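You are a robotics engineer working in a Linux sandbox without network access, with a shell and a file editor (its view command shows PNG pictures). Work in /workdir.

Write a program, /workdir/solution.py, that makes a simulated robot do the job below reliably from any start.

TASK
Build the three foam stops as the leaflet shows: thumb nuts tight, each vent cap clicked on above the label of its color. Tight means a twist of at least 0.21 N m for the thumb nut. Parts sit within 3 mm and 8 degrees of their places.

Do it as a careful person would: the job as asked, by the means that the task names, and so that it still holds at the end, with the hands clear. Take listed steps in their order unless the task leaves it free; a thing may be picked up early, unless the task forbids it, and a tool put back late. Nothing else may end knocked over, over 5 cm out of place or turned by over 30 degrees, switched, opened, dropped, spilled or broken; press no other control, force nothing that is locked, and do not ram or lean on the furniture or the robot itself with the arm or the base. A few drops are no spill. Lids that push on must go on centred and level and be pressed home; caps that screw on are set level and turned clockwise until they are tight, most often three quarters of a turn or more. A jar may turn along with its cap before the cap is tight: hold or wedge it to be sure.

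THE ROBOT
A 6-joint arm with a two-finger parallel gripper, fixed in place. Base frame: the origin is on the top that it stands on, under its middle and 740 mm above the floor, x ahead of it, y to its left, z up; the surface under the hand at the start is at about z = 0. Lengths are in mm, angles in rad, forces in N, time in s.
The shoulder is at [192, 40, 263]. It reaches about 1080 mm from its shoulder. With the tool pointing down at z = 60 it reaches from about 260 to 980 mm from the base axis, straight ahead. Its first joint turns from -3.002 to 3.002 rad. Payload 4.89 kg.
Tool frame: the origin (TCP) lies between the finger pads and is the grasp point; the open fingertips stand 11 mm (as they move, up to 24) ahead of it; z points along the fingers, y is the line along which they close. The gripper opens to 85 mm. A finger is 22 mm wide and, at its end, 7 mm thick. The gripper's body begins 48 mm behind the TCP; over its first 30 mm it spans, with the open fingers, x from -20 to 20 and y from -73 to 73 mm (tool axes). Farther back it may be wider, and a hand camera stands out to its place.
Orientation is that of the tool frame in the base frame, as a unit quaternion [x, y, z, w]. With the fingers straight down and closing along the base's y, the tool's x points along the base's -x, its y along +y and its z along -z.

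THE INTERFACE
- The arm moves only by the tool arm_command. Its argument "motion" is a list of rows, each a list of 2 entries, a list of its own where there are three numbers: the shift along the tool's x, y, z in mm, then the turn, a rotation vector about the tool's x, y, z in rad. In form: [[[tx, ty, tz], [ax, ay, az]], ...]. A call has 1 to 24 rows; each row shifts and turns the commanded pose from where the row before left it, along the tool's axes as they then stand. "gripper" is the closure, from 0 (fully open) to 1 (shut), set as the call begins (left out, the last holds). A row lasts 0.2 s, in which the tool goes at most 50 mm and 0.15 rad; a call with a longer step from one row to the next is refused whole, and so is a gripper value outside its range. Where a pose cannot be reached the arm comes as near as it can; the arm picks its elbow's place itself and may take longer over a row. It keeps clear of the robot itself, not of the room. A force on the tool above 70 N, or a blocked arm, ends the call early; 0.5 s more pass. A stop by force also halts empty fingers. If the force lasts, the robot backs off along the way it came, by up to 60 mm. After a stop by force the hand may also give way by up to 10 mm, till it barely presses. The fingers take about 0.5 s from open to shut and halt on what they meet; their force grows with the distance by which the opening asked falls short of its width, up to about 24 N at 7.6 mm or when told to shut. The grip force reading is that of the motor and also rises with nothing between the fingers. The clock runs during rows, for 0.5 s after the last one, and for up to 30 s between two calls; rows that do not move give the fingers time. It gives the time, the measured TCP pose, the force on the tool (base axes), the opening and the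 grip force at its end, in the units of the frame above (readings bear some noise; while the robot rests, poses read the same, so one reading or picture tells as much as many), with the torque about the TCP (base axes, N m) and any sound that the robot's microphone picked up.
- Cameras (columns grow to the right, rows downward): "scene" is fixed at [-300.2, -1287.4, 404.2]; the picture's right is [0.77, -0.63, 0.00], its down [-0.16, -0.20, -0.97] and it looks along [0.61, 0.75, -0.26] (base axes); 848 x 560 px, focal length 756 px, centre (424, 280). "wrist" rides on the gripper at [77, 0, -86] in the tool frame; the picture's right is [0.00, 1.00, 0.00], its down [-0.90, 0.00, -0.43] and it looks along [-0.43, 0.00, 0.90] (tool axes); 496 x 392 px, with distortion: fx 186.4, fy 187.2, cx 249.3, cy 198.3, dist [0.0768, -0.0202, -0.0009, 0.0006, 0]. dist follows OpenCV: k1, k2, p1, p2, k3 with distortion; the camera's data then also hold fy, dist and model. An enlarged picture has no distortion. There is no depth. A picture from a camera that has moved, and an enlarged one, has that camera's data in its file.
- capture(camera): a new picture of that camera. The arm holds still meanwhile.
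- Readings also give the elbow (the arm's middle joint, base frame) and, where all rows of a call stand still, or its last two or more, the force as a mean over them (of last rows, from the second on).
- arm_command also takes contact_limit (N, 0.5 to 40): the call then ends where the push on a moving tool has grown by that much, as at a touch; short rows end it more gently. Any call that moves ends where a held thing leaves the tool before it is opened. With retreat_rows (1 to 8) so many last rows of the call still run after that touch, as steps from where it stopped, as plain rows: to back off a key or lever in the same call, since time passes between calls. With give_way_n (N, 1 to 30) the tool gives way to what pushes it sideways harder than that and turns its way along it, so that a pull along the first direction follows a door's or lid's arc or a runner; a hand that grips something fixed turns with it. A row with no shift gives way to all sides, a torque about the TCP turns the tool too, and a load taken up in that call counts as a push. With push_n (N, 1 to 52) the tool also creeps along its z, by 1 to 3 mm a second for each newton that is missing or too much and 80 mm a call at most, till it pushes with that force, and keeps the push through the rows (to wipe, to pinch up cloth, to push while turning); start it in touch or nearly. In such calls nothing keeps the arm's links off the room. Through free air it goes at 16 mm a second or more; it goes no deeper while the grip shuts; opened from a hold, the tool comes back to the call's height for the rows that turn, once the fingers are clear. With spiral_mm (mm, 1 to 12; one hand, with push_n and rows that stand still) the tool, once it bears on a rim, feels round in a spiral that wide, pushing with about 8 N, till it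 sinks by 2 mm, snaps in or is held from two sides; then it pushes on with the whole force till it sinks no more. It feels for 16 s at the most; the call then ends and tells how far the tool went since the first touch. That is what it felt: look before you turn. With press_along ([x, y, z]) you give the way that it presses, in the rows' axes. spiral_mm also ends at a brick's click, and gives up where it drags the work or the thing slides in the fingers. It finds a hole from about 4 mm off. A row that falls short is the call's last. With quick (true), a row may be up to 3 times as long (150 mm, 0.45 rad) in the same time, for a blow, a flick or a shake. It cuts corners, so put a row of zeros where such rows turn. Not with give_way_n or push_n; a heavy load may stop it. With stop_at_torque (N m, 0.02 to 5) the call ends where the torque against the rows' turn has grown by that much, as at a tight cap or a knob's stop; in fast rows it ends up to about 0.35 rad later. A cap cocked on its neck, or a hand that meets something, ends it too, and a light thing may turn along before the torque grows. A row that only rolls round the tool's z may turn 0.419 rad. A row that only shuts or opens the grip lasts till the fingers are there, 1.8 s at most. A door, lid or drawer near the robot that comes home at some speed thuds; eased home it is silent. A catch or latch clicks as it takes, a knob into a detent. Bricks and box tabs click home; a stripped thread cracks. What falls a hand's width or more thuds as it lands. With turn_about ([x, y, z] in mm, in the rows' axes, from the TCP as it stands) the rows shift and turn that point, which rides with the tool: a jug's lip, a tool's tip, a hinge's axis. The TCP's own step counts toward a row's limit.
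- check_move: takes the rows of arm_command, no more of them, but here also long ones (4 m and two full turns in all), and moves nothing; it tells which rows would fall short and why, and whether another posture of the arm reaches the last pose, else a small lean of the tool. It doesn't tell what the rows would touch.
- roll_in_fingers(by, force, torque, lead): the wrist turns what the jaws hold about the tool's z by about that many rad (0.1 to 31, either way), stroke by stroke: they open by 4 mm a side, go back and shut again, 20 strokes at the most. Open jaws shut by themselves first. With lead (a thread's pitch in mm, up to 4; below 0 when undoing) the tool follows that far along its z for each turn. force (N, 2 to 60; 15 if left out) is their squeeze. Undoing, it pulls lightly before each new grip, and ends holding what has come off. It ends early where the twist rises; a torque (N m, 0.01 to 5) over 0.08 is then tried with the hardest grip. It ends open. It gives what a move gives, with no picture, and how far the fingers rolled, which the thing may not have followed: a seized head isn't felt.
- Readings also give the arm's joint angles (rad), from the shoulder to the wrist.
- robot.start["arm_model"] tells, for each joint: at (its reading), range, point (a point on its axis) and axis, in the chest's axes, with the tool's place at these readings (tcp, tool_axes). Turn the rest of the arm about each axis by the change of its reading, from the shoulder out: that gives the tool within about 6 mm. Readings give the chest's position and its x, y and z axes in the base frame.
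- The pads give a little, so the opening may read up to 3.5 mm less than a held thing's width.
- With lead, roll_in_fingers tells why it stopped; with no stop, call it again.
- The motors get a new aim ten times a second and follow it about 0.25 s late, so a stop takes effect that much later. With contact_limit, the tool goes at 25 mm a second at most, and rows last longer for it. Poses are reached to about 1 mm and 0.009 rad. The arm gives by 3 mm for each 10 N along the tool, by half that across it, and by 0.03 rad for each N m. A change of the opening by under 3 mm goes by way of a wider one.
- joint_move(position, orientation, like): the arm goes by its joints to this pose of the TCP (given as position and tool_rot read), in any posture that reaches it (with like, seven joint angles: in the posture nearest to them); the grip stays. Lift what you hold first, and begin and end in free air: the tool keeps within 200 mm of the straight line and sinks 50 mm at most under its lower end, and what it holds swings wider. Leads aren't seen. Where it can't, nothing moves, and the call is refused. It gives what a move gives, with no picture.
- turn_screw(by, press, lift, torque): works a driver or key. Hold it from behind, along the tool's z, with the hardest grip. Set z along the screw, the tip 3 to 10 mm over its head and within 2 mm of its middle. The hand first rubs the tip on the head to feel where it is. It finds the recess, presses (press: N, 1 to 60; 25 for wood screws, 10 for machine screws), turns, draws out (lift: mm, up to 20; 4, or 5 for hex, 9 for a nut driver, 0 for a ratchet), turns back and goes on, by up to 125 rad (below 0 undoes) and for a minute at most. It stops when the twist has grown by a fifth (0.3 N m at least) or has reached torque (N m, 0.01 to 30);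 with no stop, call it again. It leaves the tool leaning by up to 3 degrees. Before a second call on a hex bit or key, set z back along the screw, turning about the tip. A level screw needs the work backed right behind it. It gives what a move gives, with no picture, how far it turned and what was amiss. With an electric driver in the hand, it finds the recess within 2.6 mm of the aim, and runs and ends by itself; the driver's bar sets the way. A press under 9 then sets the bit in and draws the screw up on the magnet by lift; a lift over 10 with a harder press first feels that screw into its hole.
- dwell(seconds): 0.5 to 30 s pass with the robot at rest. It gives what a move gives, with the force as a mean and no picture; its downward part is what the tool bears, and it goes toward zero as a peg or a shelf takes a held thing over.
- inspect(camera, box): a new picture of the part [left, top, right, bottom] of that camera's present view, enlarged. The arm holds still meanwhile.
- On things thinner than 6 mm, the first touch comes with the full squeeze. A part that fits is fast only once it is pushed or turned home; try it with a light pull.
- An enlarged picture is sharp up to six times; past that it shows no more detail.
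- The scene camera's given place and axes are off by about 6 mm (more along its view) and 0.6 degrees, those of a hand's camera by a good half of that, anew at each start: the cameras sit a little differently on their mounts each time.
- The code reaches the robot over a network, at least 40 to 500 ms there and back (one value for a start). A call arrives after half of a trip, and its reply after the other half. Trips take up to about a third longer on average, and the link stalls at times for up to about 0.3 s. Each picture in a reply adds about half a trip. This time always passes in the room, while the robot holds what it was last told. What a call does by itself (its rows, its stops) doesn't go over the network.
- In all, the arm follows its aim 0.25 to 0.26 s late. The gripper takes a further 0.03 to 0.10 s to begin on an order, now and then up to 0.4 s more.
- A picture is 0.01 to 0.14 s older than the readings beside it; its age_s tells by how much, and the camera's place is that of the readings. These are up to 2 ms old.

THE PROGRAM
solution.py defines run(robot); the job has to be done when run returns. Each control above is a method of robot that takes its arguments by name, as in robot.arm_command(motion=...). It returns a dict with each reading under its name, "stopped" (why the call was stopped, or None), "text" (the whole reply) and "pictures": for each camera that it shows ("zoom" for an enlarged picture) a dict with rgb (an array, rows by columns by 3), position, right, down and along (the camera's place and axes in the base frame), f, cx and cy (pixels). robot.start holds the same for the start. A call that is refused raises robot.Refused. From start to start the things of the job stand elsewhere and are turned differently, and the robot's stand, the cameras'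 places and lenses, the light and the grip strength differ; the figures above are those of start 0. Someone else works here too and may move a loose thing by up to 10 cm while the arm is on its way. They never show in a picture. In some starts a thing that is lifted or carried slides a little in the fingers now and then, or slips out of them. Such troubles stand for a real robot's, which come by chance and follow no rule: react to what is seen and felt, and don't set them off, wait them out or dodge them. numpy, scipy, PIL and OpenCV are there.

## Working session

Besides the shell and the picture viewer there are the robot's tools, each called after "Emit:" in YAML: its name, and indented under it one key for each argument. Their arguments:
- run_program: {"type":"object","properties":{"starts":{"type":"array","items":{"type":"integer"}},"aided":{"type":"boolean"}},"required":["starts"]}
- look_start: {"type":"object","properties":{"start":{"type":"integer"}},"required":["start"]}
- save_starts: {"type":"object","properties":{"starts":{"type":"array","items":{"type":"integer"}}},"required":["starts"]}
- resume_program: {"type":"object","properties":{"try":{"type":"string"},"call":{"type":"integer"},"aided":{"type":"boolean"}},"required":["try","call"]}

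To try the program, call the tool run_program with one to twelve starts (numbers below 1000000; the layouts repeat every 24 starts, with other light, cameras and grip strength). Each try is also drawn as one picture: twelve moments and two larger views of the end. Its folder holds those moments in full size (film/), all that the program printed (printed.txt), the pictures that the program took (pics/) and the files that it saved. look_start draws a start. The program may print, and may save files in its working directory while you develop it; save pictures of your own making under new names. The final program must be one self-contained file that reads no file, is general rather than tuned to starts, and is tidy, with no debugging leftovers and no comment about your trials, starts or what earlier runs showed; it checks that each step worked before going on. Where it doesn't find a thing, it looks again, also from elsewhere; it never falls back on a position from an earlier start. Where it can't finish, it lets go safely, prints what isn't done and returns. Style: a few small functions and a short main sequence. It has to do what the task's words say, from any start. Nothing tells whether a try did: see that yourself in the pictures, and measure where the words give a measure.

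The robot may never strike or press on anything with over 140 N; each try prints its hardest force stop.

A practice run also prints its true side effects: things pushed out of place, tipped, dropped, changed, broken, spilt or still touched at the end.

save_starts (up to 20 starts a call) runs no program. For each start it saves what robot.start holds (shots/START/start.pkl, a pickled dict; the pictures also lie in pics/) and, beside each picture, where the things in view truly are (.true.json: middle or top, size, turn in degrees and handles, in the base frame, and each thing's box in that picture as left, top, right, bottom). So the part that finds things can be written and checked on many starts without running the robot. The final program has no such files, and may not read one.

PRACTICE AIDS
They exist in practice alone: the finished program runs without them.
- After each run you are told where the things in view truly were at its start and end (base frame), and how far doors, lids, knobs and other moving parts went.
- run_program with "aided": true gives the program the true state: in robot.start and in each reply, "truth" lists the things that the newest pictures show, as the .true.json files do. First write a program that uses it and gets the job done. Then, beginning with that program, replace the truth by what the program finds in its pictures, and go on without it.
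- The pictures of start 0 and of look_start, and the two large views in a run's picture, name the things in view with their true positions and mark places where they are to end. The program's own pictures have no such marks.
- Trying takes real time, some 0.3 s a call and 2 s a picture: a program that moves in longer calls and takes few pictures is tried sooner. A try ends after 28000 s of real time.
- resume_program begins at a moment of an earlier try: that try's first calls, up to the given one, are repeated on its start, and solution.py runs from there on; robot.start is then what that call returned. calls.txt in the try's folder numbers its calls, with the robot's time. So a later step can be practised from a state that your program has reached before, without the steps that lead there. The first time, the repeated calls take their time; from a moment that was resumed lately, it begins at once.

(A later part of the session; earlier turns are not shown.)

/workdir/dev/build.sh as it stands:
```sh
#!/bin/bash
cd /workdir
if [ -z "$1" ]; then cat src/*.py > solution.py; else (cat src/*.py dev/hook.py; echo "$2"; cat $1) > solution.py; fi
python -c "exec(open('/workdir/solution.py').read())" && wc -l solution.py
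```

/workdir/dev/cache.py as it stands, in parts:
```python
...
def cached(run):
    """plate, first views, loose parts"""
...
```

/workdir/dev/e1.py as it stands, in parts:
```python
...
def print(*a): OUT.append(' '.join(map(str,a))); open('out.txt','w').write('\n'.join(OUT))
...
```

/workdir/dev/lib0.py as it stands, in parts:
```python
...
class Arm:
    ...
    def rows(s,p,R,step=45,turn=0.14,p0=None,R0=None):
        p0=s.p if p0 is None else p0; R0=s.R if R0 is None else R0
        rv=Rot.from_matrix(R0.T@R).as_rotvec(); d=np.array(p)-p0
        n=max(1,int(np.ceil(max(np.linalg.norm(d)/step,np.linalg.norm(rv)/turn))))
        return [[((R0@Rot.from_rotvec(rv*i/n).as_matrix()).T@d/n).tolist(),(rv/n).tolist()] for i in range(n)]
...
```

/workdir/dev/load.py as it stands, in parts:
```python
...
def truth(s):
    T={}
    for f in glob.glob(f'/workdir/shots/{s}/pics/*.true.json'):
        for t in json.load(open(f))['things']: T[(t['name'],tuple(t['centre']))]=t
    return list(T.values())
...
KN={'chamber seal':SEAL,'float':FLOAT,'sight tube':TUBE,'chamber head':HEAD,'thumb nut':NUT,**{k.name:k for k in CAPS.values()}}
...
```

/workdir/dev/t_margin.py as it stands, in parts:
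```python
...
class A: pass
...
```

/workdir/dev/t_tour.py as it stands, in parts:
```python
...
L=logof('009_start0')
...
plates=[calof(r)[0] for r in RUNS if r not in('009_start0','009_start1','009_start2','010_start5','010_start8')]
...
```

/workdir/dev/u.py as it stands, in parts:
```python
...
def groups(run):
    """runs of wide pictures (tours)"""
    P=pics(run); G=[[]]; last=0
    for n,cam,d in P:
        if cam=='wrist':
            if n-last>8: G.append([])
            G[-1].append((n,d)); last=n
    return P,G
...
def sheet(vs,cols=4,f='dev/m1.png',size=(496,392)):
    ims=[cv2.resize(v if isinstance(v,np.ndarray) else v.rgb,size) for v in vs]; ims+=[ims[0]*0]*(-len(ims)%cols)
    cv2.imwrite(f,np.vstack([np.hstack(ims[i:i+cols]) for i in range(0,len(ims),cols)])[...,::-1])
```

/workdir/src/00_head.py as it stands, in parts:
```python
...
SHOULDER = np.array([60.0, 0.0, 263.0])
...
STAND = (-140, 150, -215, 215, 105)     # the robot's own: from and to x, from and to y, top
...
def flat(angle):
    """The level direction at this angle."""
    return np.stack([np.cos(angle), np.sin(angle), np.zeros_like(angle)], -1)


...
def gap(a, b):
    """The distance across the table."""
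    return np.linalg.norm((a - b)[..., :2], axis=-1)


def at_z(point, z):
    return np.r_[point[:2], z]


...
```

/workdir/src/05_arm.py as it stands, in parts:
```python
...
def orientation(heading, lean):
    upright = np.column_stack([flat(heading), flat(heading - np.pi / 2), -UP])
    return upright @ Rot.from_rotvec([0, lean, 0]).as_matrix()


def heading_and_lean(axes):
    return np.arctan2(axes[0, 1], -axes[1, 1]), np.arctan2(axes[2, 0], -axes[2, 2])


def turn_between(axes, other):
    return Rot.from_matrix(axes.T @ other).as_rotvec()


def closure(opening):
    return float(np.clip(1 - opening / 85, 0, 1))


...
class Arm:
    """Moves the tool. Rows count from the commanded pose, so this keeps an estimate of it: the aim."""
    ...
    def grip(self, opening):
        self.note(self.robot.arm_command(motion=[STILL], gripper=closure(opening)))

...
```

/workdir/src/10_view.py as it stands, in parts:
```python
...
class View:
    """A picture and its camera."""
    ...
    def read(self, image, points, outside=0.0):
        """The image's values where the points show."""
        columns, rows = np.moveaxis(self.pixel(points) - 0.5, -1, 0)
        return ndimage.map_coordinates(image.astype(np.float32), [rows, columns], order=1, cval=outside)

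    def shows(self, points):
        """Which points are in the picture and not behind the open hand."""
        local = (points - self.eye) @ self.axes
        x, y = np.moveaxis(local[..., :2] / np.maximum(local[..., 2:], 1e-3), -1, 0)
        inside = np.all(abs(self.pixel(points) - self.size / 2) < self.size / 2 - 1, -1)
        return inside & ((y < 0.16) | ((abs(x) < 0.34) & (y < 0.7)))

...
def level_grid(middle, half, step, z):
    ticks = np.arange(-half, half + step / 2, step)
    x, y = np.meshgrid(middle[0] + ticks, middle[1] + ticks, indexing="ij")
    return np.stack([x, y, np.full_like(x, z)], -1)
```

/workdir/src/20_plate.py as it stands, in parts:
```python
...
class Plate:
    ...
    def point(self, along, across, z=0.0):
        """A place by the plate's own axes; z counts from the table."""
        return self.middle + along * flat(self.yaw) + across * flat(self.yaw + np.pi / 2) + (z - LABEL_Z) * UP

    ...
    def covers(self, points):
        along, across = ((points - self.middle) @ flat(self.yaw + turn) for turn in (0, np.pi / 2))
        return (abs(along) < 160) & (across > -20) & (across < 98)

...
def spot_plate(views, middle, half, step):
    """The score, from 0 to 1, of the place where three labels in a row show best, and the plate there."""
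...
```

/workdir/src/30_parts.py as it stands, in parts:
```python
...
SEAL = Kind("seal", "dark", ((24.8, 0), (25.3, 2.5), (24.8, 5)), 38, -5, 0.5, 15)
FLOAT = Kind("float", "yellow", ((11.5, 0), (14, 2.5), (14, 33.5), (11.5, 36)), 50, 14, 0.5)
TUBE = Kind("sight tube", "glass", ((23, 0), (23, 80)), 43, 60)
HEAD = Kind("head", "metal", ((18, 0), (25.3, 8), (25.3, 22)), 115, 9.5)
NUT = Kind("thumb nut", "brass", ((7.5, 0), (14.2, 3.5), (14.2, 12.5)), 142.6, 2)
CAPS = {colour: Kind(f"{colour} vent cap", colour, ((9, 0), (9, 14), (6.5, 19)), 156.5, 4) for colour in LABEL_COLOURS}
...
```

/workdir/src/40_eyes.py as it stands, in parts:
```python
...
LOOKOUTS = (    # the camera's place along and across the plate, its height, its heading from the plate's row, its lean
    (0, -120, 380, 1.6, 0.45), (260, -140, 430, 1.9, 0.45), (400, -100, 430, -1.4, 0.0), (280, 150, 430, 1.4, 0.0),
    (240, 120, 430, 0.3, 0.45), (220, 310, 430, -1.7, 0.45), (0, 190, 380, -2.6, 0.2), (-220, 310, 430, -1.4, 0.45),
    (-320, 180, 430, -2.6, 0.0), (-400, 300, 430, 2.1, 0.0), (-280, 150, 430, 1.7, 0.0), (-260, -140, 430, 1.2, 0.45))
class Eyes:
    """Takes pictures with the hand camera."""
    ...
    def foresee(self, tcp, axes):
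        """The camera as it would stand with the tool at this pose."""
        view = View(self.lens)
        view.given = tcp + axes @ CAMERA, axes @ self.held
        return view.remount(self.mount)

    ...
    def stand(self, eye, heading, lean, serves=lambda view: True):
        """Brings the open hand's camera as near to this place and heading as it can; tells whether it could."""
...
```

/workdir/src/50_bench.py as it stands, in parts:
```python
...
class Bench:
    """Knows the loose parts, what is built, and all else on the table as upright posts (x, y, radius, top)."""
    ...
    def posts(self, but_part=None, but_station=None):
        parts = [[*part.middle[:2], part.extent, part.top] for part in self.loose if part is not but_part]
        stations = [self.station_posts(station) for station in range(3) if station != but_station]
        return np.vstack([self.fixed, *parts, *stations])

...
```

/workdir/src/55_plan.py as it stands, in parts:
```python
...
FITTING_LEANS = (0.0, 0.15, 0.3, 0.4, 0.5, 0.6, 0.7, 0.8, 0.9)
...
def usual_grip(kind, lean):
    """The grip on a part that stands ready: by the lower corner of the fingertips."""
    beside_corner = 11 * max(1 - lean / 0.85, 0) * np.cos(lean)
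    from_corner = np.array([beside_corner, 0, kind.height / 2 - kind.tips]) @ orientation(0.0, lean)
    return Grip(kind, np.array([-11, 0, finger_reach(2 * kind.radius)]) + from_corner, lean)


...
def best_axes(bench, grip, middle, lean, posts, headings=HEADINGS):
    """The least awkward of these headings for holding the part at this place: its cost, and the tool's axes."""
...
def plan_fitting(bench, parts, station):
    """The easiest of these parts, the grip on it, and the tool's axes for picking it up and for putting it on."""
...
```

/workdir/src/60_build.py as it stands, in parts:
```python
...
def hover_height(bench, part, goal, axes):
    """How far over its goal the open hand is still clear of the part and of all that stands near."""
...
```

View /workdir/dev/m1.png

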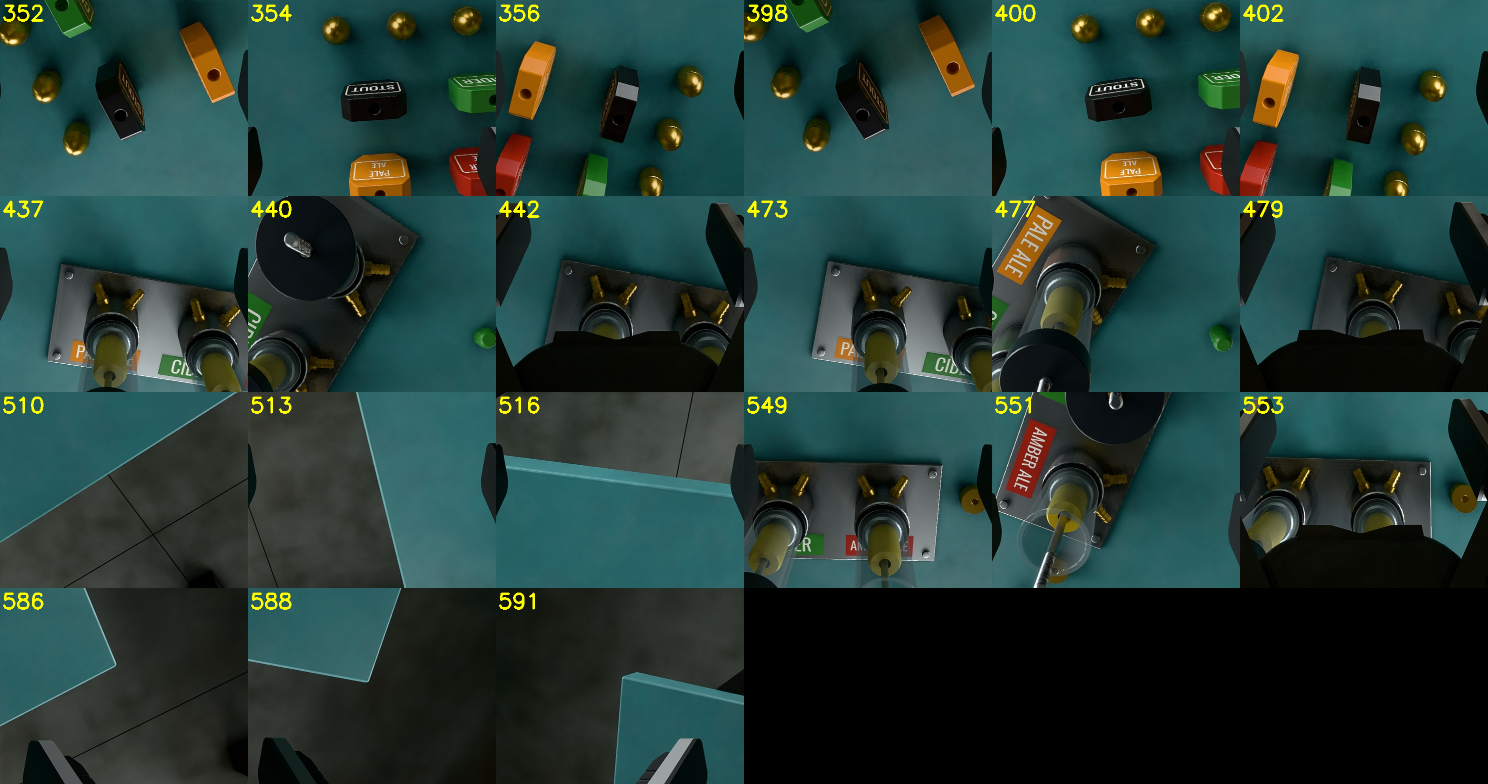

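```bash
cd /workdir; cat dev/t_tour.py; cat > /tmp/pl.py <<'E'
import sys; sys.path.insert(0,'dev')
from load import *
out={}
for s in range(24):
    st=pickle.load(open(f'shots/{s}/start.pkl','rb')); views=[View(p) for p in st['pictures'].values()]
    sc,p=spot_plate(views,SHOULDER,1000,7); out[s]=(p.middle,p.yaw,p.colours)
    T=truth(s); L=np.array([[(np.array(t['centre'])-p.middle)@flat(p.yaw+a) for a in (0,np.pi/2)] for t in T if t['name'] in KN])
    print(s,'%.2f'%sc,p.middle.round(),round(np.degrees(p.yaw)),len(L),L.min(0).round(),L.max(0).round(),flush=True)
pickle.dump(out,open('dev/cache/plates.pkl','wb'))
E
python /tmp/pl.py
```

```text
exec(open('/workdir/dev/load.py').read())
L=logof('009_start0')
class Fake(Arm):
    def travel(s,g,a,**k): s.tcp,s.axes=g,a
class R: start=L[0][2]
eyes=Eyes(Fake(R))
plates=[calof(r)[0] for r in RUNS if r not in('009_start0','009_start1','009_start2','010_start5','010_start8')]
al,ac=np.mgrid[-460:461:40,-200:401:40]; al=al.reshape(-1,1); ac=ac.reshape(-1,1)
def sight(plate,st):
    along,across,z,h,lean=st; g=plate.point(al,ac,20); keep=(gap(g,SHOULDER)<1080)&(gap(g,SHOULDER)>170)&~plate.covers(g)
    if not eyes.stand(plate.point(along,across,z),plate.yaw+h,lean): return np.zeros(keep.sum(),bool)
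    v=View(eyes.lens); v.given=eyes.arm.tcp+eyes.arm.axes@CAMERA, eyes.arm.axes@eyes.held; v.remount(np.zeros(9)); g=g[keep]
    ok=np.all([v.shows(g+d) for d in ([25,0,50],[-25,0,50],[0,25,-20],[0,-25,-20])],0)&(np.linalg.norm(g-v.eye,axis=1)<720)
    for lf in np.linspace(-120,200,5):  # the leaflet
        p=plate.point(lf,380,100); d=unit(g-v.eye); t=((p-v.eye)*d).sum(1); ok&=~((np.linalg.norm(p-v.eye-t[:,None]*d,axis=1)<80)&(t<np.linalg.norm(g-v.eye,axis=1)))
    return ok
base=[(0, -120, 380, 1.6, 0.45), (260, -140, 430, 1.9, 0.45), (280, 150, 430, 1.4, 0.0),(220, 310, 430, -1.7, 0.45), (0, 190, 380, -2.6, 0.2), (-220, 310, 430, -1.4, 0.45),(-280, 150, 430, 1.7, 0.0), (-260, -140, 430, 1.2, 0.45)]
S=lambda st:np.concatenate([sight(p,st) for p in plates])
cnt=sum(S(st).astype(int) for st in base); print('base',np.bincount(cnt)/len(cnt)*100)
rng=np.random.default_rng(0)
C=[(int(rng.integers(-20,21)*20),int(rng.integers(-8,16)*20),430,round(rng.uniform(-3.1,3.1),1),rng.choice([0,0.2,0.45])) for _ in range(260)]
SS=np.array([S(c) for c in C])
for k in range(4):
    i=(SS@(0.35**cnt)).argmax(); cnt=cnt+SS[i]; print(C[i],np.bincount(cnt)[:6]/len(cnt)*100)
0 0.92 [ 151. -525.    4.] 266 16 [-440. -102.] [407. 282.]
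1 0.84 [ 162. -497.    4.] 270 16 [-333. -116.] [390. 296.]
2 0.96 [ 541. -242.    4.] 315 16 [-408. -170.] [418. 280.]
3 0.95 [ 462. -172.    4.] 315 16 [-381. -147.] [369. 330.]
4 0.95 [ 531. -321.    4.] 315 16 [-383. -171.] [339. 307.]
5 0.81 [ 532. -330.    4.] 312 16 [-442. -141.] [320. 287.]
6 0.97 [ 393. -103.    4.] 315 16 [-370.  -57.] [455. 353.]
7 0.96 [649. 211.   4.] 0 16 [-329. -156.] [430. 268.]
8 0.95 [ 531. -321.    4.] 315 16 [-334. -146.] [369. 379.]
9 0.95 [ 205. -343.    4.] 270 16 [-373. -154.] [388. 370.]
10 0.96 [470. 172.   4.] 224 16 [-440. -163.] [427. 213.]
11 0.96 [593. 148.   4.] 0 16 [-357. -145.] [361. 307.]
12 0.99 [ 542. -237.    4.] 312 16 [-422. -147.] [361. 377.]
13 0.88 [614. 155.   4.] 0 16 [-433.  -69.] [394. 426.]
14 0.98 [ 462. -242.    4.] 315 16 [-371. -118.] [401. 259.]
15 0.91 [ 541. -311.    4.] 315 16 [-310.  -94.] [377. 354.]
16 0.98 [ 467. -177.    4.] 315 16 [-370. -132.] [358. 313.]
17 0.96 [ 467. -177.    4.] 315 16 [-398. -124.] [414. 397.]
18 0.91 [ 531. -242.    4.] 315 16 [-388. -172.] [349. 358.]
19 0.96 [ 531. -242.    4.] 315 16 [-358. -177.] [403. 452.]
20 0.95 [ 162. -497.    4.] 270 16 [-356. -202.] [387. 275.]
21 0.95 [614. 148.   4.] 0 16 [-433. -146.] [332. 332.]
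22 0.83 [ 231. -547.    4.] 270 16 [-334. -174.] [409. 225.]
23 0.98 [ 537. -241.    4.] 312 16 [-268. -166.] [340. 274.]
```

```bash
cd /workdir; cat > dev/t_cover.py <<'E'
import sys; sys.path.insert(0,'dev')
from load import *
st0=pickle.load(open('shots/0/start.pkl','rb'))
class Fake(Arm):
    def travel(s,g,a,**k): s.tcp,s.axes=g,a
class R: start=st0
eyes=Eyes(Fake(R))
PL=pickle.load(open('dev/cache/plates.pkl','rb'))
plates=[Plate(*PL[s]) for s in (0,2,3,4,6,7,9,10,11,14,22)]
al,ac=np.mgrid[-480:481:40,-200:481:40]; al=al.reshape(-1,1); ac=ac.reshape(-1,1)
def keep(plate):
    g=plate.point(al,ac,15)
    return (gap(g,SHOULDER)<1060)&~((g[:,0]<165)&(abs(g[:,1])<230))&~plate.covers(g)&~((abs(al[:,0])<250)&(ac[:,0]>290))
def sight(plate,stood):
    k=keep(plate); g=plate.point(al,ac,15)[k]
    if not stood: return np.zeros(len(g),bool)
    v=eyes.foresee(eyes.arm.tcp,eyes.arm.axes)
    ok=np.all([v.shows(g+d) for d in ([25,0,25],[-25,0,25],[0,25,-10],[0,-25,-10])],0)&(np.linalg.norm(g-v.eye,axis=1)<660)
    line=np.linspace(g,v.eye,40); a,c=[(line-plate.middle)@flat(plate.yaw+t) for t in (0,np.pi/2)]; z=line[...,2]
    hid=(abs(a)<230)&(c>295)&(c<520)&(z<np.minimum((c-295)*1.8,275))
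    hid|=(gap(line,SHOULDER)<110)&(z<350); hid|=(line[...,0]<165)&(line[...,0]>-150)&(abs(line[...,1])<225)&(z<110)&(z>70)
    return ok&~hid.any(0)
def look(plate,st,aside=0.0):
    along,across,z,h,lean=st
    return sight(plate,eyes.stand(plate.point(along*(1+aside),across+100*aside,z),plate.yaw+h+aside,lean))
def S(st,aside=0.0): return np.concatenate([look(p,st,aside) for p in plates]).astype(int)
def worst(cnt):
    i=0; W=np.full(len(al),99)
    for p in plates:
        k=keep(p); W[k]=np.minimum(W[k],cnt[i:i+k.sum()]); i+=k.sum()
    for row in W.reshape(25,18).T[::-1]: print(' '.join('%2d'%x if x<99 else ' .' for x in row))
if __name__=='__main__':
    c0=sum(S(st) for st in LOOKOUTS); c1=sum(S(st,0.3) for st in LOOKOUTS)
    print(np.bincount(c0)/len(c0)*100); worst(c0); print(np.bincount(c0+c1)/len(c0)*100); worst(c0+c1)
E
time python dev/t_cover.py
```

```text
[ 0.4  4.2  8.4  8.8 12.4 15.8 16.4 16.2  7.6  6.6  2.9  0.3]
 1  1  1  1  1  2  .  .  .  .  .  .  .  .  .  .  .  .  .  1  1  1  1  1  0
 1  1  1  1  1  3  .  .  .  .  .  .  .  .  .  .  .  .  .  1  1  1  1  1  0
 1  1  1  2  2  3  .  .  .  .  .  .  .  .  .  .  .  .  .  2  2  2  1  2  1
 1  1  2  2  3  4  .  .  .  .  .  .  .  .  .  .  .  .  .  3  3  2  1  2  1
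 2  2  2  2  2  4  .  .  .  .  .  .  .  .  .  .  .  .  .  3  2  2  1  1  2
 3  3  3  3  3  3  5  5  5  6  6  7  7  7  5  6  5  4  4  3  3  3  2  2  2
 3  4  4  4  4  5  6  6  6  6  7  7  6  6  5  5  5  6  6  4  3  2  2  2  3
 3  4  4  4  5  5  5  6  6  7  6  6  5  5  5  7  7  7  6  5  4  4  4  4  4
 3  4  4  4  5  5  5  7  8  8  7  7  6  7  6  7  7  6  6  5  5  5  4  4  4
 3  3  4  4  5  5  5  7  8  7  7  7  8  8  7  7  7  7  6  5  5  5  5  4  4
 3  3  4  4  5  5  5  7  7  .  .  .  .  .  .  .  8  8  5  5  5  5  5  5  4
 3  3  3  4  5  5  5  7  7  .  .  .  .  .  .  .  8  8  6  5  5  5  5  5  5
 3  3  2  3  5  5  5  6  7  .  .  .  .  .  .  .  6  6  6  5  5  5  5  5  4
 2  2  2  0  4  4  4  4  4  6  7  7  6  7  8  7  7  6  5  5  5  5  5  4  4
 3  2  4  4  4  2  0  4  6  6  5  5  5  5  7  7  5  5  4  4  4  4  4  4  4
 2  1  1  2  3  2  4  4  5  6  2  4  5  5  5  5  4  4  3  3  3  4  3  3  3
 0  0  0  2  3  1  3  4  3  4  2  3  4  4  4  4  2  2  1  3  3  2  2  2  2
 0  0  0  1  2  1  1  2  2  2  2  2  2  2  3  3  3  2  3  3  2  1  2  1  1
[ 0.3  0.3  1.9  1.7  4.   4.9  6.1  5.9  6.9  8.8 10.5  8.1  7.6  8.5  7.1  4.8  4.7  3.4  2.8  1.4  0.3]
 3  4  2  2  2  2  .  .  .  .  .  .  .  .  .  .  .  .  .  2  2  2  2  2  1
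 3  2  2  2  2  5  .  .  .  .  .  .  .  .  .  .  .  .  .  2  2  2  2  2  1
 2  2  2  4  5  6  .  .  .  .  .  .  .  .  .  .  .  .  .  3  4  3  2  3  3
 2  2  4  4  7  8  .  .  .  .  .  .  .  .  .  .  .  .  .  6  5  4  3  5  4
 4  4  4  4  7  9  .  .  .  .  .  .  .  .  .  .  .  .  .  5  4  5  4  4  5
 5  5  6  6  7  8 10 10 10  9 10 11 11 12 11 12 10 10  7  7  6  6  5  5  6
 7  8  8  8  8 10 11 11 12 12 12 13 13 12 11 12 11 11 10  9  7  7  6  7  8
 7  8  8  8  9  9 11 12 14 14 14 13 12 12 12 12 12 15 11 11  9  9  9  9  9
 7  8  8  8  9  9 11 12 15 15 13 14 13 13 12 12 13 11 12 10 10 10 10  9  9
 7  8  8  8  9 10 11 13 15 14 14 14 14 15 14 12 12 12 12 11 10 10 10  9  8
 6  8  9  8  9 10 10 12 13  .  .  .  .  .  .  . 13 13 11 11 11 10  9  9  8
 6  6  8  9  9 10 10 12 13  .  .  .  .  .  .  . 13 14 12 11 11 11 10  8  9
 5  5  4  6 10 10 10 11 13  .  .  .  .  .  .  . 12 12 12 11 10  9  8  9  9
 4  4  4  0  7  8  8  7  7 11 12 11 10 13 14 13 14 12 10 10  8  6  9  8  8
 6  5  8  8  7  6  0  8 10 10  8  9 10 10 11 11  8  7  5  7  6  7  7  8  7
 4  4  4  5  5  5  7  7  9  9  4  8  8  8  8  8  5  5  4  6  6  7  6  5  5
 0  0  0  4  5  4  7  8  8  7  4  7  7  8  8  6  3  3  2  6  6  4  4  2  3
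 0  0  0  2  5  4  5  5  5  4  4  5  5  5  5  5  4  3  5  6  5  3  2  1  1
real	0m6.360s
user	0m6.191s
sys	0m0.372s
```

```bash
cd /workdir; cat > /tmp/g.py <<'E'
import sys; sys.path.insert(0,'dev')
from t_cover import *
rng=np.random.default_rng(0)
C=[(int(rng.integers(-22,23)*20),int(rng.integers(-10,18)*20),430,round(rng.uniform(-3.1,3.1),1),float(rng.choice([0,0.2,0.45,0.6]))) for _ in range(900)]
C+=[(a*s,c,430,round(1.57-s*h,1),l) for a in (260,300,340) for s in (-1,1) for c in (180,240,300) for h in (-0.4,0,0.4,0.8) for l in (0.45,0.6)]
SS=np.array([S(c) for c in C]); cnt=sum(S(st) for st in LOOKOUTS)
pickle.dump((C,SS),open('/tmp/cov.pkl','wb'))
for k in range(5):
    i=(SS@(0.35**cnt)).argmax(); cnt=cnt+SS[i]; print(C[i],np.bincount(cnt)[:6]/len(cnt)*100)
    if k>=3: worst(cnt)
E
time python /tmp/g.py
```

```text
(-160, 80, 430, 3.0, 0.6) [ 0.2  2.   6.9  8.3 11.1 15.7]
(300, 220, 430, -0.0, 0.2) [ 0.1  0.5  4.6  8.8  9.5 12.6]
(-360, 100, 430, -2.9, 0.2) [ 0.1  0.3  2.4  7.   9.8 10.7]
(240, 220, 430, 2.3, 0.0) [0.1 0.  1.1 4.8 9.8 9.8]
 3  3  3  3  3  3  .  .  .  .  .  .  .  .  .  .  .  .  .  2  2  3  3  3  2
 3  3  3  3  3  4  .  .  .  .  .  .  .  .  .  .  .  .  .  2  3  3  3  3  2
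 3  3  3  4  4  4  .  .  .  .  .  .  .  .  .  .  .  .  .  4  4  4  3  4  3
 3  3  4  4  5  6  .  .  .  .  .  .  .  .  .  .  .  .  .  5  5  4  3  4  3
 4  4  4  4  4  6  .  .  .  .  .  .  .  .  .  .  .  .  .  5  4  4  3  3  4
 5  5  5  5  5  5  6  6  6  8  8  9  9  8  6  7  7  6  6  5  5  5  4  4  4
 5  6  6  6  6  7  8  8  8  8  9  9  8  8  6  7  7  8  8  6  5  4  4  4  5
 5  6  6  6  7  7  7  8  8  9  8  8  7  8  7  9  9  9  8  7  6  6  6  6  6
 5  6  6  6  7  7  7  9 10 11 10 10 10 10  9  9  9  8  8  7  7  7  6  6  6
 5  5  6  6  7  7  7  9 10 10 10 11 12 11 10  9  9  9  8  7  7  7  7  6  6
 5  5  6  6  7  7  7  9  9  .  .  .  .  .  .  . 10 10  7  7  7  7  7  7  6
 5  4  5  6  7  7  7  9  8  .  .  .  .  .  .  . 10 10  8  7  7  7  7  6  6
 4  5  4  5  7  7  7  8  8  .  .  .  .  .  .  .  8  8  8  7  7  7  7  7  6
 4  4  4  0  6  6  6  6  5  6  7  8  7  8  9  8  9  8  7  7  7  7  7  6  6
 5  4  6  6  6  4  0  5  6  6  5  6  6  6  8  8  7  7  6  5  6  6  6  6  6
 4  3  3  4  5  3  6  5  6  6  2  5  6  6  6  6  6  6  4  4  4  6  5  5  4
 2  2  2  4  5  2  5  5  4  4  2  4  5  5  5  5  4  3  2  4  4  4  4  3  3
 0  2  2  3  4  2  3  3  3  2  2  3  3  3  4  4  4  3  4  4  4  3  3  2  2
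(-240, 100, 430, 0.4, 0.0) [0.1 0.  0.8 2.8 7.4 9.7]
 3  3  3  3  3  3  .  .  .  .  .  .  .  .  .  .  .  .  .  2  2  3  3  3  2
 3  4  4  4  4  4  .  .  .  .  .  .  .  .  .  .  .  .  .  2  3  3  3  3  2
 3  4  4  5  5  4  .  .  .  .  .  .  .  .  .  .  .  .  .  4  4  4  3  4  3
 4  4  5  5  6  6  .  .  .  .  .  .  .  .  .  .  .  .  .  5  5  4  3  4  3
 4  5  5  5  5  7  .  .  .  .  .  .  .  .  .  .  .  .  .  5  4  4  3  3  4
 6  6  6  6  6  6  7  7  6  8  8  9  9  8  6  7  7  6  6  5  5  5  4  4  4
 6  7  7  7  7  8  9  8  8  8  9  9  8  8  6  7  7  8  8  6  5  4  4  4  5
 6  7  7  7  8  8  8  9  9  9  8  8  7  8  7  9  9  9  8  7  6  6  6  6  6
 6  7  7  7  8  8  8 10 11 11 10 10 10 10  9  9  9  8  8  7  7  7  6  6  6
 6  6  7  7  8  8  8 10 11 11 11 12 12 11 10  9  9  9  8  7  7  7  7  6  6
 6  6  7  7  8  8  8 10 10  .  .  .  .  .  .  . 10 10  7  7  7  7  7  7  6
 6  4  6  7  8  8  8 10  9  .  .  .  .  .  .  . 10 10  8  7  7  7  7  6  6
 4  6  5  6  8  8  8  9  9  .  .  .  .  .  .  .  8  8  8  7  7  7  7  7  6
 5  5  5  0  7  7  7  7  6  7  8  9  8  8  9  8  9  8  7  7  7  7  7  6  6
 6  5  7  7  7  5  0  6  7  7  6  7  7  7  8  8  7  7  6  5  6  6  6  6  6
 4  4  4  5  6  4  7  6  7  7  3  6  7  6  6  6  6  6  4  4  4  6  5  5  4
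 2  3  3  5  6  3  6  6  5  5  3  5  6  6  5  5  4  3  2  4  4  4  4  3  3
 0  3  3  4  4  3  4  4  4  3  3  4  3  4  4  4  4  3  4  4  4  3  3  2  2
real	3m0.332s
user	2m50.837s
sys	0m9.803s
```

View /workdir/runs/021_start20/film.png

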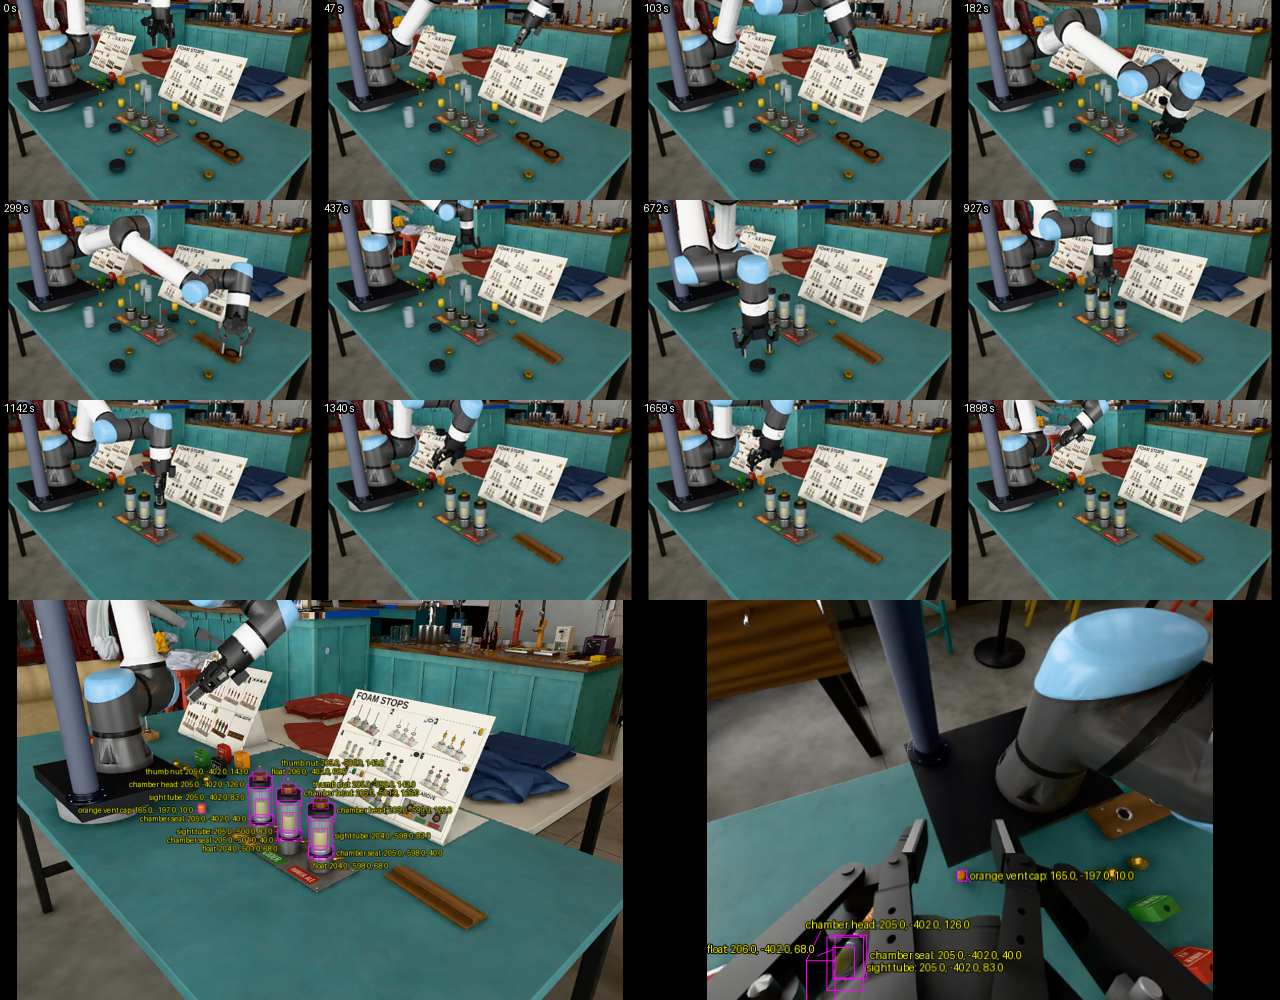

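```bash
cd /workdir; cat > /tmp/t20.py <<'E'
import sys; sys.path.insert(0,'dev')
from cache import *
plate,W,L=cached('021_start20')
g=level_grid(np.array([40.,0]),320,1,0)
ims=[]
for z in (0,60,80,100):
    g[...,2]=z; acc=[]
    for v in W:
        s=v.shows(g)
        if s.mean()>0.05:
            im=np.stack([v.read(v.rgb[...,c],g) for c in range(3)],-1); im[~s]=np.nan; acc.append(im)
    m=np.nan_to_num(np.nanmedian(acc,0)); m=(255*(m/255)**0.6).astype(np.uint8).copy()
    for t in range(-300,301,50):
        cv2.line(m,(t+320,0),(t+320,6),(255,255,0)); cv2.line(m,(0,t+280),(6,t+280),(255,255,0))
    x1,x2,y1,y2,_=STAND; cv2.rectangle(m,(y1+320,x1+280),(y2+320,x2+280),(255,0,0),1)
    ims.append(m)
sheet(ims,2,size=(641,641))
P,G=groups('021_start20')
for n,cam,d in P[-3:]: print(n,cam,d['position'])
e=A(); e.arm=A(); b=Bench(e,plate,W); b.built=[[SEAL,FLOAT,TUBE,HEAD,NUT] for _ in range(3)]; b.loose=[p for p in b.loose if 'cap' in p.kind.name]
parts=[p for p in b.loose if p.kind==CAPS['orange']]
for i in range(4):
    r=plan_fitting(b,parts,0); p,g,a1,a2=r; l=heading_and_lean(a1)[1]
    print(p.middle,np.degrees(heading_and_lean(a1)),best_axes(b,g,p.middle,l,b.posts(but_part=p))[0],'hover',hover_height(b,p,p.middle-a1@g.middle,a1)); b.failed_axes.append(a1)
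b.failed_axes=[]
for l in FITTING_LEANS:
    c,a=best_axes(b,usual_grip(p.kind,l),p.middle,l,b.posts(but_part=p)); print(l,c,a is not None and np.degrees(heading_and_lean(a)))
E
python /tmp/t20.py 2>&1 | grep -v Warn; tail -22 runs/021_start20/calls.txt
```

```text
  m=np.nan_to_num(np.nanmedian(acc,0)); m=(255*(m/255)**0.6).astype(np.uint8).copy()
939 wrist [455.9, -100.2, 425.4]
941 wrist [324.3, -233.4, 425.7]
944 zoom [193.4, -208.4, 262.7]
[ 164.3 -195.7    9.1] [172.5  51.6] 13.644692401073124 hover 99.33045792507534
[ 164.3 -195.7    9.1] [172.5  28.6] 19.328334435884916 hover 99.0547473827673
[ 164.3 -195.7    9.1] [-172.5   51.6] 26.18218641156298 hover 99.33045792507534
[ 164.3 -195.7    9.1] [-172.5   34.4] 35.500296564717885 hover 109.11102307182558
0.0 inf False
0.15 inf False
0.3 inf False
0.4 42.42386316230516 [157.5  22.9]
0.5 19.328334435884916 [172.5  28.6]
0.6 19.485217977918715 [172.5  34.4]
0.7 18.765690658905555 [172.5  40.1]
0.8 17.153218583892755 [172.5  45.8]
0.9 13.644692401073124 [172.5  51.6]
867 1850.3 s capture
868 1856.2 s arm_command
869 1858.3 s arm_command
870 1858.6 s capture
871 1862.2 s arm_command
872 1862.5 s capture
873 1867.3 s arm_command
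874 1867.6 s capture
875 1872.0 s arm_command
876 1872.2 s capture
877 1875.8 s arm_command
878 1876.1 s capture
879 1878.7 s arm_command
880 1879.0 s capture
881 1890.4 s arm_command
882 1891.6 s arm_command
883 1891.9 s inspect
884 1893.1 s arm_command
885 1894.3 s arm_command
886 1895.5 s arm_command
887 1896.9 s arm_command
888 1898.1 s arm_command
```

View /workdir/dev/m1.png

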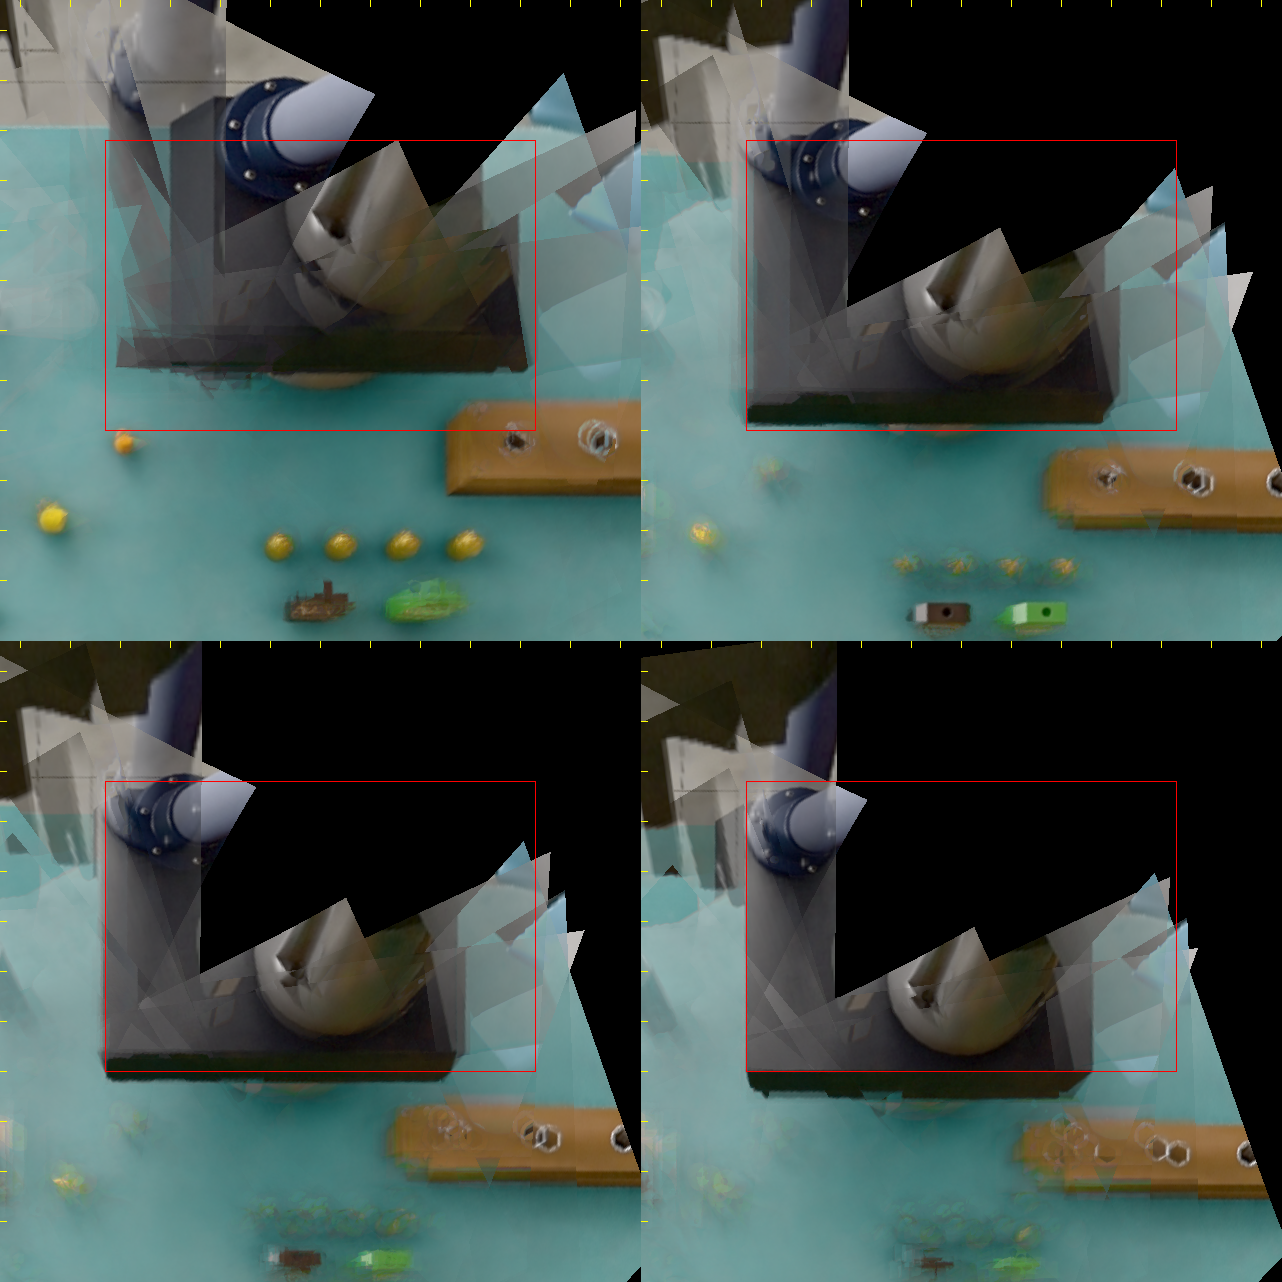

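```bash
cd /workdir; cat dev/expT.py | head -60; python - <<'E'
import pickle,collections,re
M=pickle.load(open('runs/010_start0/moves.pkl','rb')); print(len(M)); 
c=collections.Counter(re.sub(r'[-\d.]+','#',m[-1])[:230] for m in M)
for k,v in c.most_common(8): print(v,k)
E
```

```text
def nutyaw(b,s):
    t=[t['yaw'] for t in SPY.truth if t['name']=='thumb nut' and gap(np.array(t['centre']),b.plate.rod(s))<5]
    return t[0] if t else 999
def probe(b,s,n,step,tag):
    arm=b.arm; arm.grip(0); out=[]
    for i in range(n):
        r=arm.robot.arm_command(motion=[[[0,0,0],[0,0,step]]]+[STILL]*3); arm.note(r,True)
        out.append(f"{r['wrist_torque'][2]*100:.0f}/{nutyaw(b,s):.0f}")
    log('PROBE',tag,'gf',r['grasp_force'],' '.join(out)); arm.grip(41)
def tighten(bench,station):
    arm=bench.arm
    goal = bench.plate.rod(station) + (NUT_TIPS + finger_reach(2 * NUT.radius)) * UP
    headings = wrist_and_azimuth(goal, orientation(0.0, 0.0))[1] + np.pi + np.arange(2.6, -2.7, -0.2)
    stretches, _ = ndimage.label([arm.fits(goal, orientation(heading, 0.0)) for heading in headings])
    headings = headings[stretches == np.bincount(stretches)[1:].argmax() + 1]
    axes, stroke, free = orientation(headings[0], 0.0), np.ptp(headings), True
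    arm.travel(goal + 30 * UP, axes, gripper=closure(2 * NUT.radius + 12))
    start = arm.reply["joint angles"][-1]
    def back():
        arm.roll(start - arm.reply["joint angles"][-1]); arm.line(goal, axes, contact_limit=8); arm.settle(goal, axes)
    back(); bench.eyes.wide()
    for i in range(12):
        arm.grip(0); free = arm.roll(stroke, lead=THREAD, stop_at_torque=0.1); arm.grip(41); back()
        if not free: break
    log('PROBE after run-down',i,nutyaw(bench,station))
    if station==0:
        probe(bench,station,30,0.04,'A'); probe(bench,station,14,0.03,'B'); probe(bench,station,20,-0.03,'C')
    else:
        r=arm.robot.roll_in_fingers(by=3,force=60,torque=0.3,lead=1); arm.note(r,True,True); log('PROBE rif',nutyaw(bench,station),r['wrist_torque'],r['stopped'])
        arm.grip(41); back(); probe(bench,station,14,0.03,'B'); probe(bench,station,20,-0.03,'C')
    let_go(bench)
def run(robot):
    eyes=Eyes(Arm(robot)); bench = Bench(eyes, *measure_plate(eyes, find_plate(eyes)))
    for s in (0,1):
        for k in (SEAL,TUBE,HEAD,NUT): do_step(bench,k,s)
run=spied(run)
390Traceback (most recent call last):
  File "<stdin>", line 3, in <module>
    self.update(iterable, **kwds)
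    ~~~~~~~~~~~^^^^^^^^^^^^^^^^^^
    _count_elements(self, iterable)
    ~~~~~~~~~~~~~~~^^^^^^^^^^^^^^^^
  File "<stdin>", line 3, in <genexpr>
    return _compile(pattern, flags).sub(repl, string, count)
           ~~~~~~~~~~~~~~~~~~~~~~~~~~~~^^^^^^^^^^^^^^^^^^^^^
TypeError: expected string or bytes-like object, got 'dict'
```

```bash
cd /workdir; grep -l check_move dev/*.py; grep -n -B12 -A6 check_move dev/expA.py | head -50; python - <<'E'
import pickle,collections,re
M=pickle.load(open('runs/010_start0/moves.pkl','rb')); print(M[0][-1].keys())
c=collections.Counter(re.sub(r'[-\d.]+','#',m[-1]['text'])[:330] for m in M)
for k,v in c.most_common(8): print(v,k)
E
```

```text
dev/expA.py
26-        if rep==0:
27-            roll(arm,1.0,step=0.05,stop_at_torque=0.3)
28-        else:
29-            for k in range(14): roll(arm,0.03 if k<10 else 0.2)
30-    arm.grip(2*NUT.radius+10); bench.eyes.close(bounds(NUT,rod+137*UP,12)); log([t for t in SPY.truth if t['name']=='thumb nut'])
31-def probe_moves(arm,seed):
32-    rng=np.random.default_rng(seed); out=[]
33-    for az0,rad0 in ((-1.3,480),(0.9,450),(-0.2,450)):
34-        arm.travel(SHOULDER+rad0*flat(az0)-20*UP,orientation(az0+np.pi-0.3,0.0),gripper=0.0)
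35-        for k in range(130):
36-            az=az0+rng.uniform(-0.7,0.6); tcp=(SHOULDER+rng.uniform(150,480 if az0!=-1.3 else 800)*flat(az))*[1,1,0]+rng.uniform(20,400)*UP
37-            axes=orientation(az+np.pi+rng.uniform(-2.3,2.0),rng.uniform(-0.6,1.0))
38:            r=arm.robot.r.check_move(motion=[[((tcp-arm.aim)@arm.aim_axes).tolist(),turn_between(arm.aim_axes,axes).tolist()]])
39-            out.append((arm.aim,arm.aim_axes,tcp,axes,r))
40-    pickle.dump(out,open('moves.pkl','wb'))
41-def look_at(bench,centre,tag):
42-    eyes=bench.eyes; out=unit((centre-SHOULDER)*[1,1,0]); b=np.arctan2(out[1],out[0])
43-    for turn,lean,back in ((np.pi,0.0,70),(np.pi/2,0.35,150),(-np.pi/2,0.35,150),(0,0.35,150)):
44-        if eyes.stand(centre*[1,1,0]+back*flat(b+turn)+(300 if back<100 else 290)*UP,b+turn,lean):
dict_keys(['stopped', 'text', 'every row is in reach', 'truth', 'pictures'])
295 every row is in reach
61 would fall short: row # (row #: the arm would meet the robot's body; short by # mm and # rad; no clear posture reaches the last pose from here; it does with the tool turned by [#, #, #] rad about the base axes)
18 would fall short: row # (row #: the arm would meet the robot's body; short by # mm and # rad; another posture of the arm reaches the last pose)
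13 would fall short: row # (row #: the arm would meet the robot's body; short by # mm and # rad; no clear posture reaches the last pose from here)
2 would fall short: row # (row #: joint # at its end (# is at the shoulder); short by # mm and # rad; no clear posture reaches the last pose from here; it does with the tool turned by [#, #, #] rad about the base axes)
1 would fall short: row # (row #: joint # at its end (# is at the shoulder); short by # mm and # rad; no clear posture reaches the last pose from here)
```

```bash
cd /workdir; cat > dev/expG.py <<'E'
def run(robot):
    arm=Arm(robot); out=[]
    def check(poses,tag):
        t,a=arm.aim,arm.aim_axes; rows=[]
        for g,ga in poses: rows.append([((g-t)@a).tolist(),turn_between(a,ga).tolist()]); t,a=g,ga
        out.append((tag,poses,robot.check_move(motion=rows)['text'],arm.opening))
    arm.travel(np.array([380.,-260,280]),orientation(np.pi-0.3,0.4),gripper=closure(34))
    cap=np.array([165,-197,9.5]); kind=CAPS['red']
    for h in np.arange(97.5,256,7.5):
        for l in (0.3,0.4,0.5,0.6,0.7,0.8,0.9,1.05):
            a=orientation(np.radians(h),l); goal=cap-a@usual_grip(kind,l).middle; back=-flat(np.radians(h))
            check([(at_z(goal,225)+150*back,a),(at_z(goal,225),a),(goal,a)],('v',h,l))
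            check([(at_z(goal,225)+150*back,a),(goal-150*a[:,2],a),(goal,a)],('z',h,l))
    rng=np.random.default_rng(0)
    for opening in (34,85):
        arm.grip(opening)
        for k in range(220):
            h=np.radians(rng.uniform(120,220)); a=orientation(h,rng.uniform(0.2,1.0))
            g=np.array([rng.uniform(100,150),rng.uniform(-260,60),rng.uniform(20,130)])
            check([(g+[230,0,100],a),(g+[130,0,0],a),(g,a)],('r',))
    pickle.dump(out,open('moves.pkl','wb'))
E
dev/build.sh dev/expG.py ""
```

```text
1398 solution.py
```

Emit:
run_program:
  starts: [20]

```text
start 20: the program ran to its end; ended at 233 s after 795 calls; force stops 0; side effects: none; picture: runs/025_start20/film.png
truly, at the start (base frame, mm): chamber seal middle [301.0, -739.0, 18.0], turned -97.0 degrees; float middle [240.0, -269.0, 18.0], turned -86.0 degrees; sight tube middle [388.0, -302.0, 40.0], turned 87.0 degrees; chamber head middle [87.0, -452.0, 11.0], turned 95.0 degrees; chamber seal middle [292.0, -808.0, 18.0], turned -97.0 degrees; float middle [413.0, -476.0, 18.0], turned 166.0 degrees; sight tube middle [29.0, -342.0, 40.0], turned 145.0 degrees; chamber head middle [327.0, -551.0, 11.0], turned 4.0 degrees; chamber seal middle [283.0, -878.0, 18.0], turned -97.0 degrees; float middle [440.0, -143.0, 18.0], turned 146.0 degrees; sight tube middle [426.0, -219.0, 40.0], turned 126.0 degrees; chamber head middle [-42.0, -665.0, 11.0], turned 68.0 degrees; thumb nut middle [147.0, -884.0, 7.0], turned 125.0 degrees; orange vent cap middle [165.0, -197.0, 10.0], turned 114.0 degrees; thumb nut middle [38.0, -621.0, 7.0], turned 32.0 degrees; green vent cap middle [334.0, -340.0, 10.0], turned 177.0 degrees
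truly, at the end (base frame, mm): chamber seal middle [301.0, -739.0, 18.0], turned -97.0 degrees; float middle [240.0, -269.0, 18.0], turned -86.0 degrees; sight tube middle [388.0, -302.0, 40.0], turned 87.0 degrees; chamber head middle [87.0, -452.0, 11.0], turned 95.0 degrees; chamber seal middle [292.0, -808.0, 18.0], turned -97.0 degrees; float middle [413.0, -476.0, 18.0], turned 166.0 degrees; sight tube middle [29.0, -342.0, 40.0], turned 145.0 degrees; chamber head middle [327.0, -551.0, 11.0], turned 4.0 degrees; chamber seal middle [283.0, -878.0, 18.0], turned -97.0 degrees; float middle [440.0, -143.0, 18.0], turned 146.0 degrees; sight tube middle [426.0, -219.0, 40.0], turned 126.0 degrees; chamber head middle [-42.0, -665.0, 11.0], turned 68.0 degrees; thumb nut middle [147.0, -884.0, 7.0], turned 125.0 degrees; orange vent cap middle [165.0, -197.0, 10.0], turned 114.0 degrees; thumb nut middle [38.0, -621.0, 7.0], turned 32.0 degrees; green vent cap middle [334.0, -340.0, 10.0], turned 177.0 degrees
```

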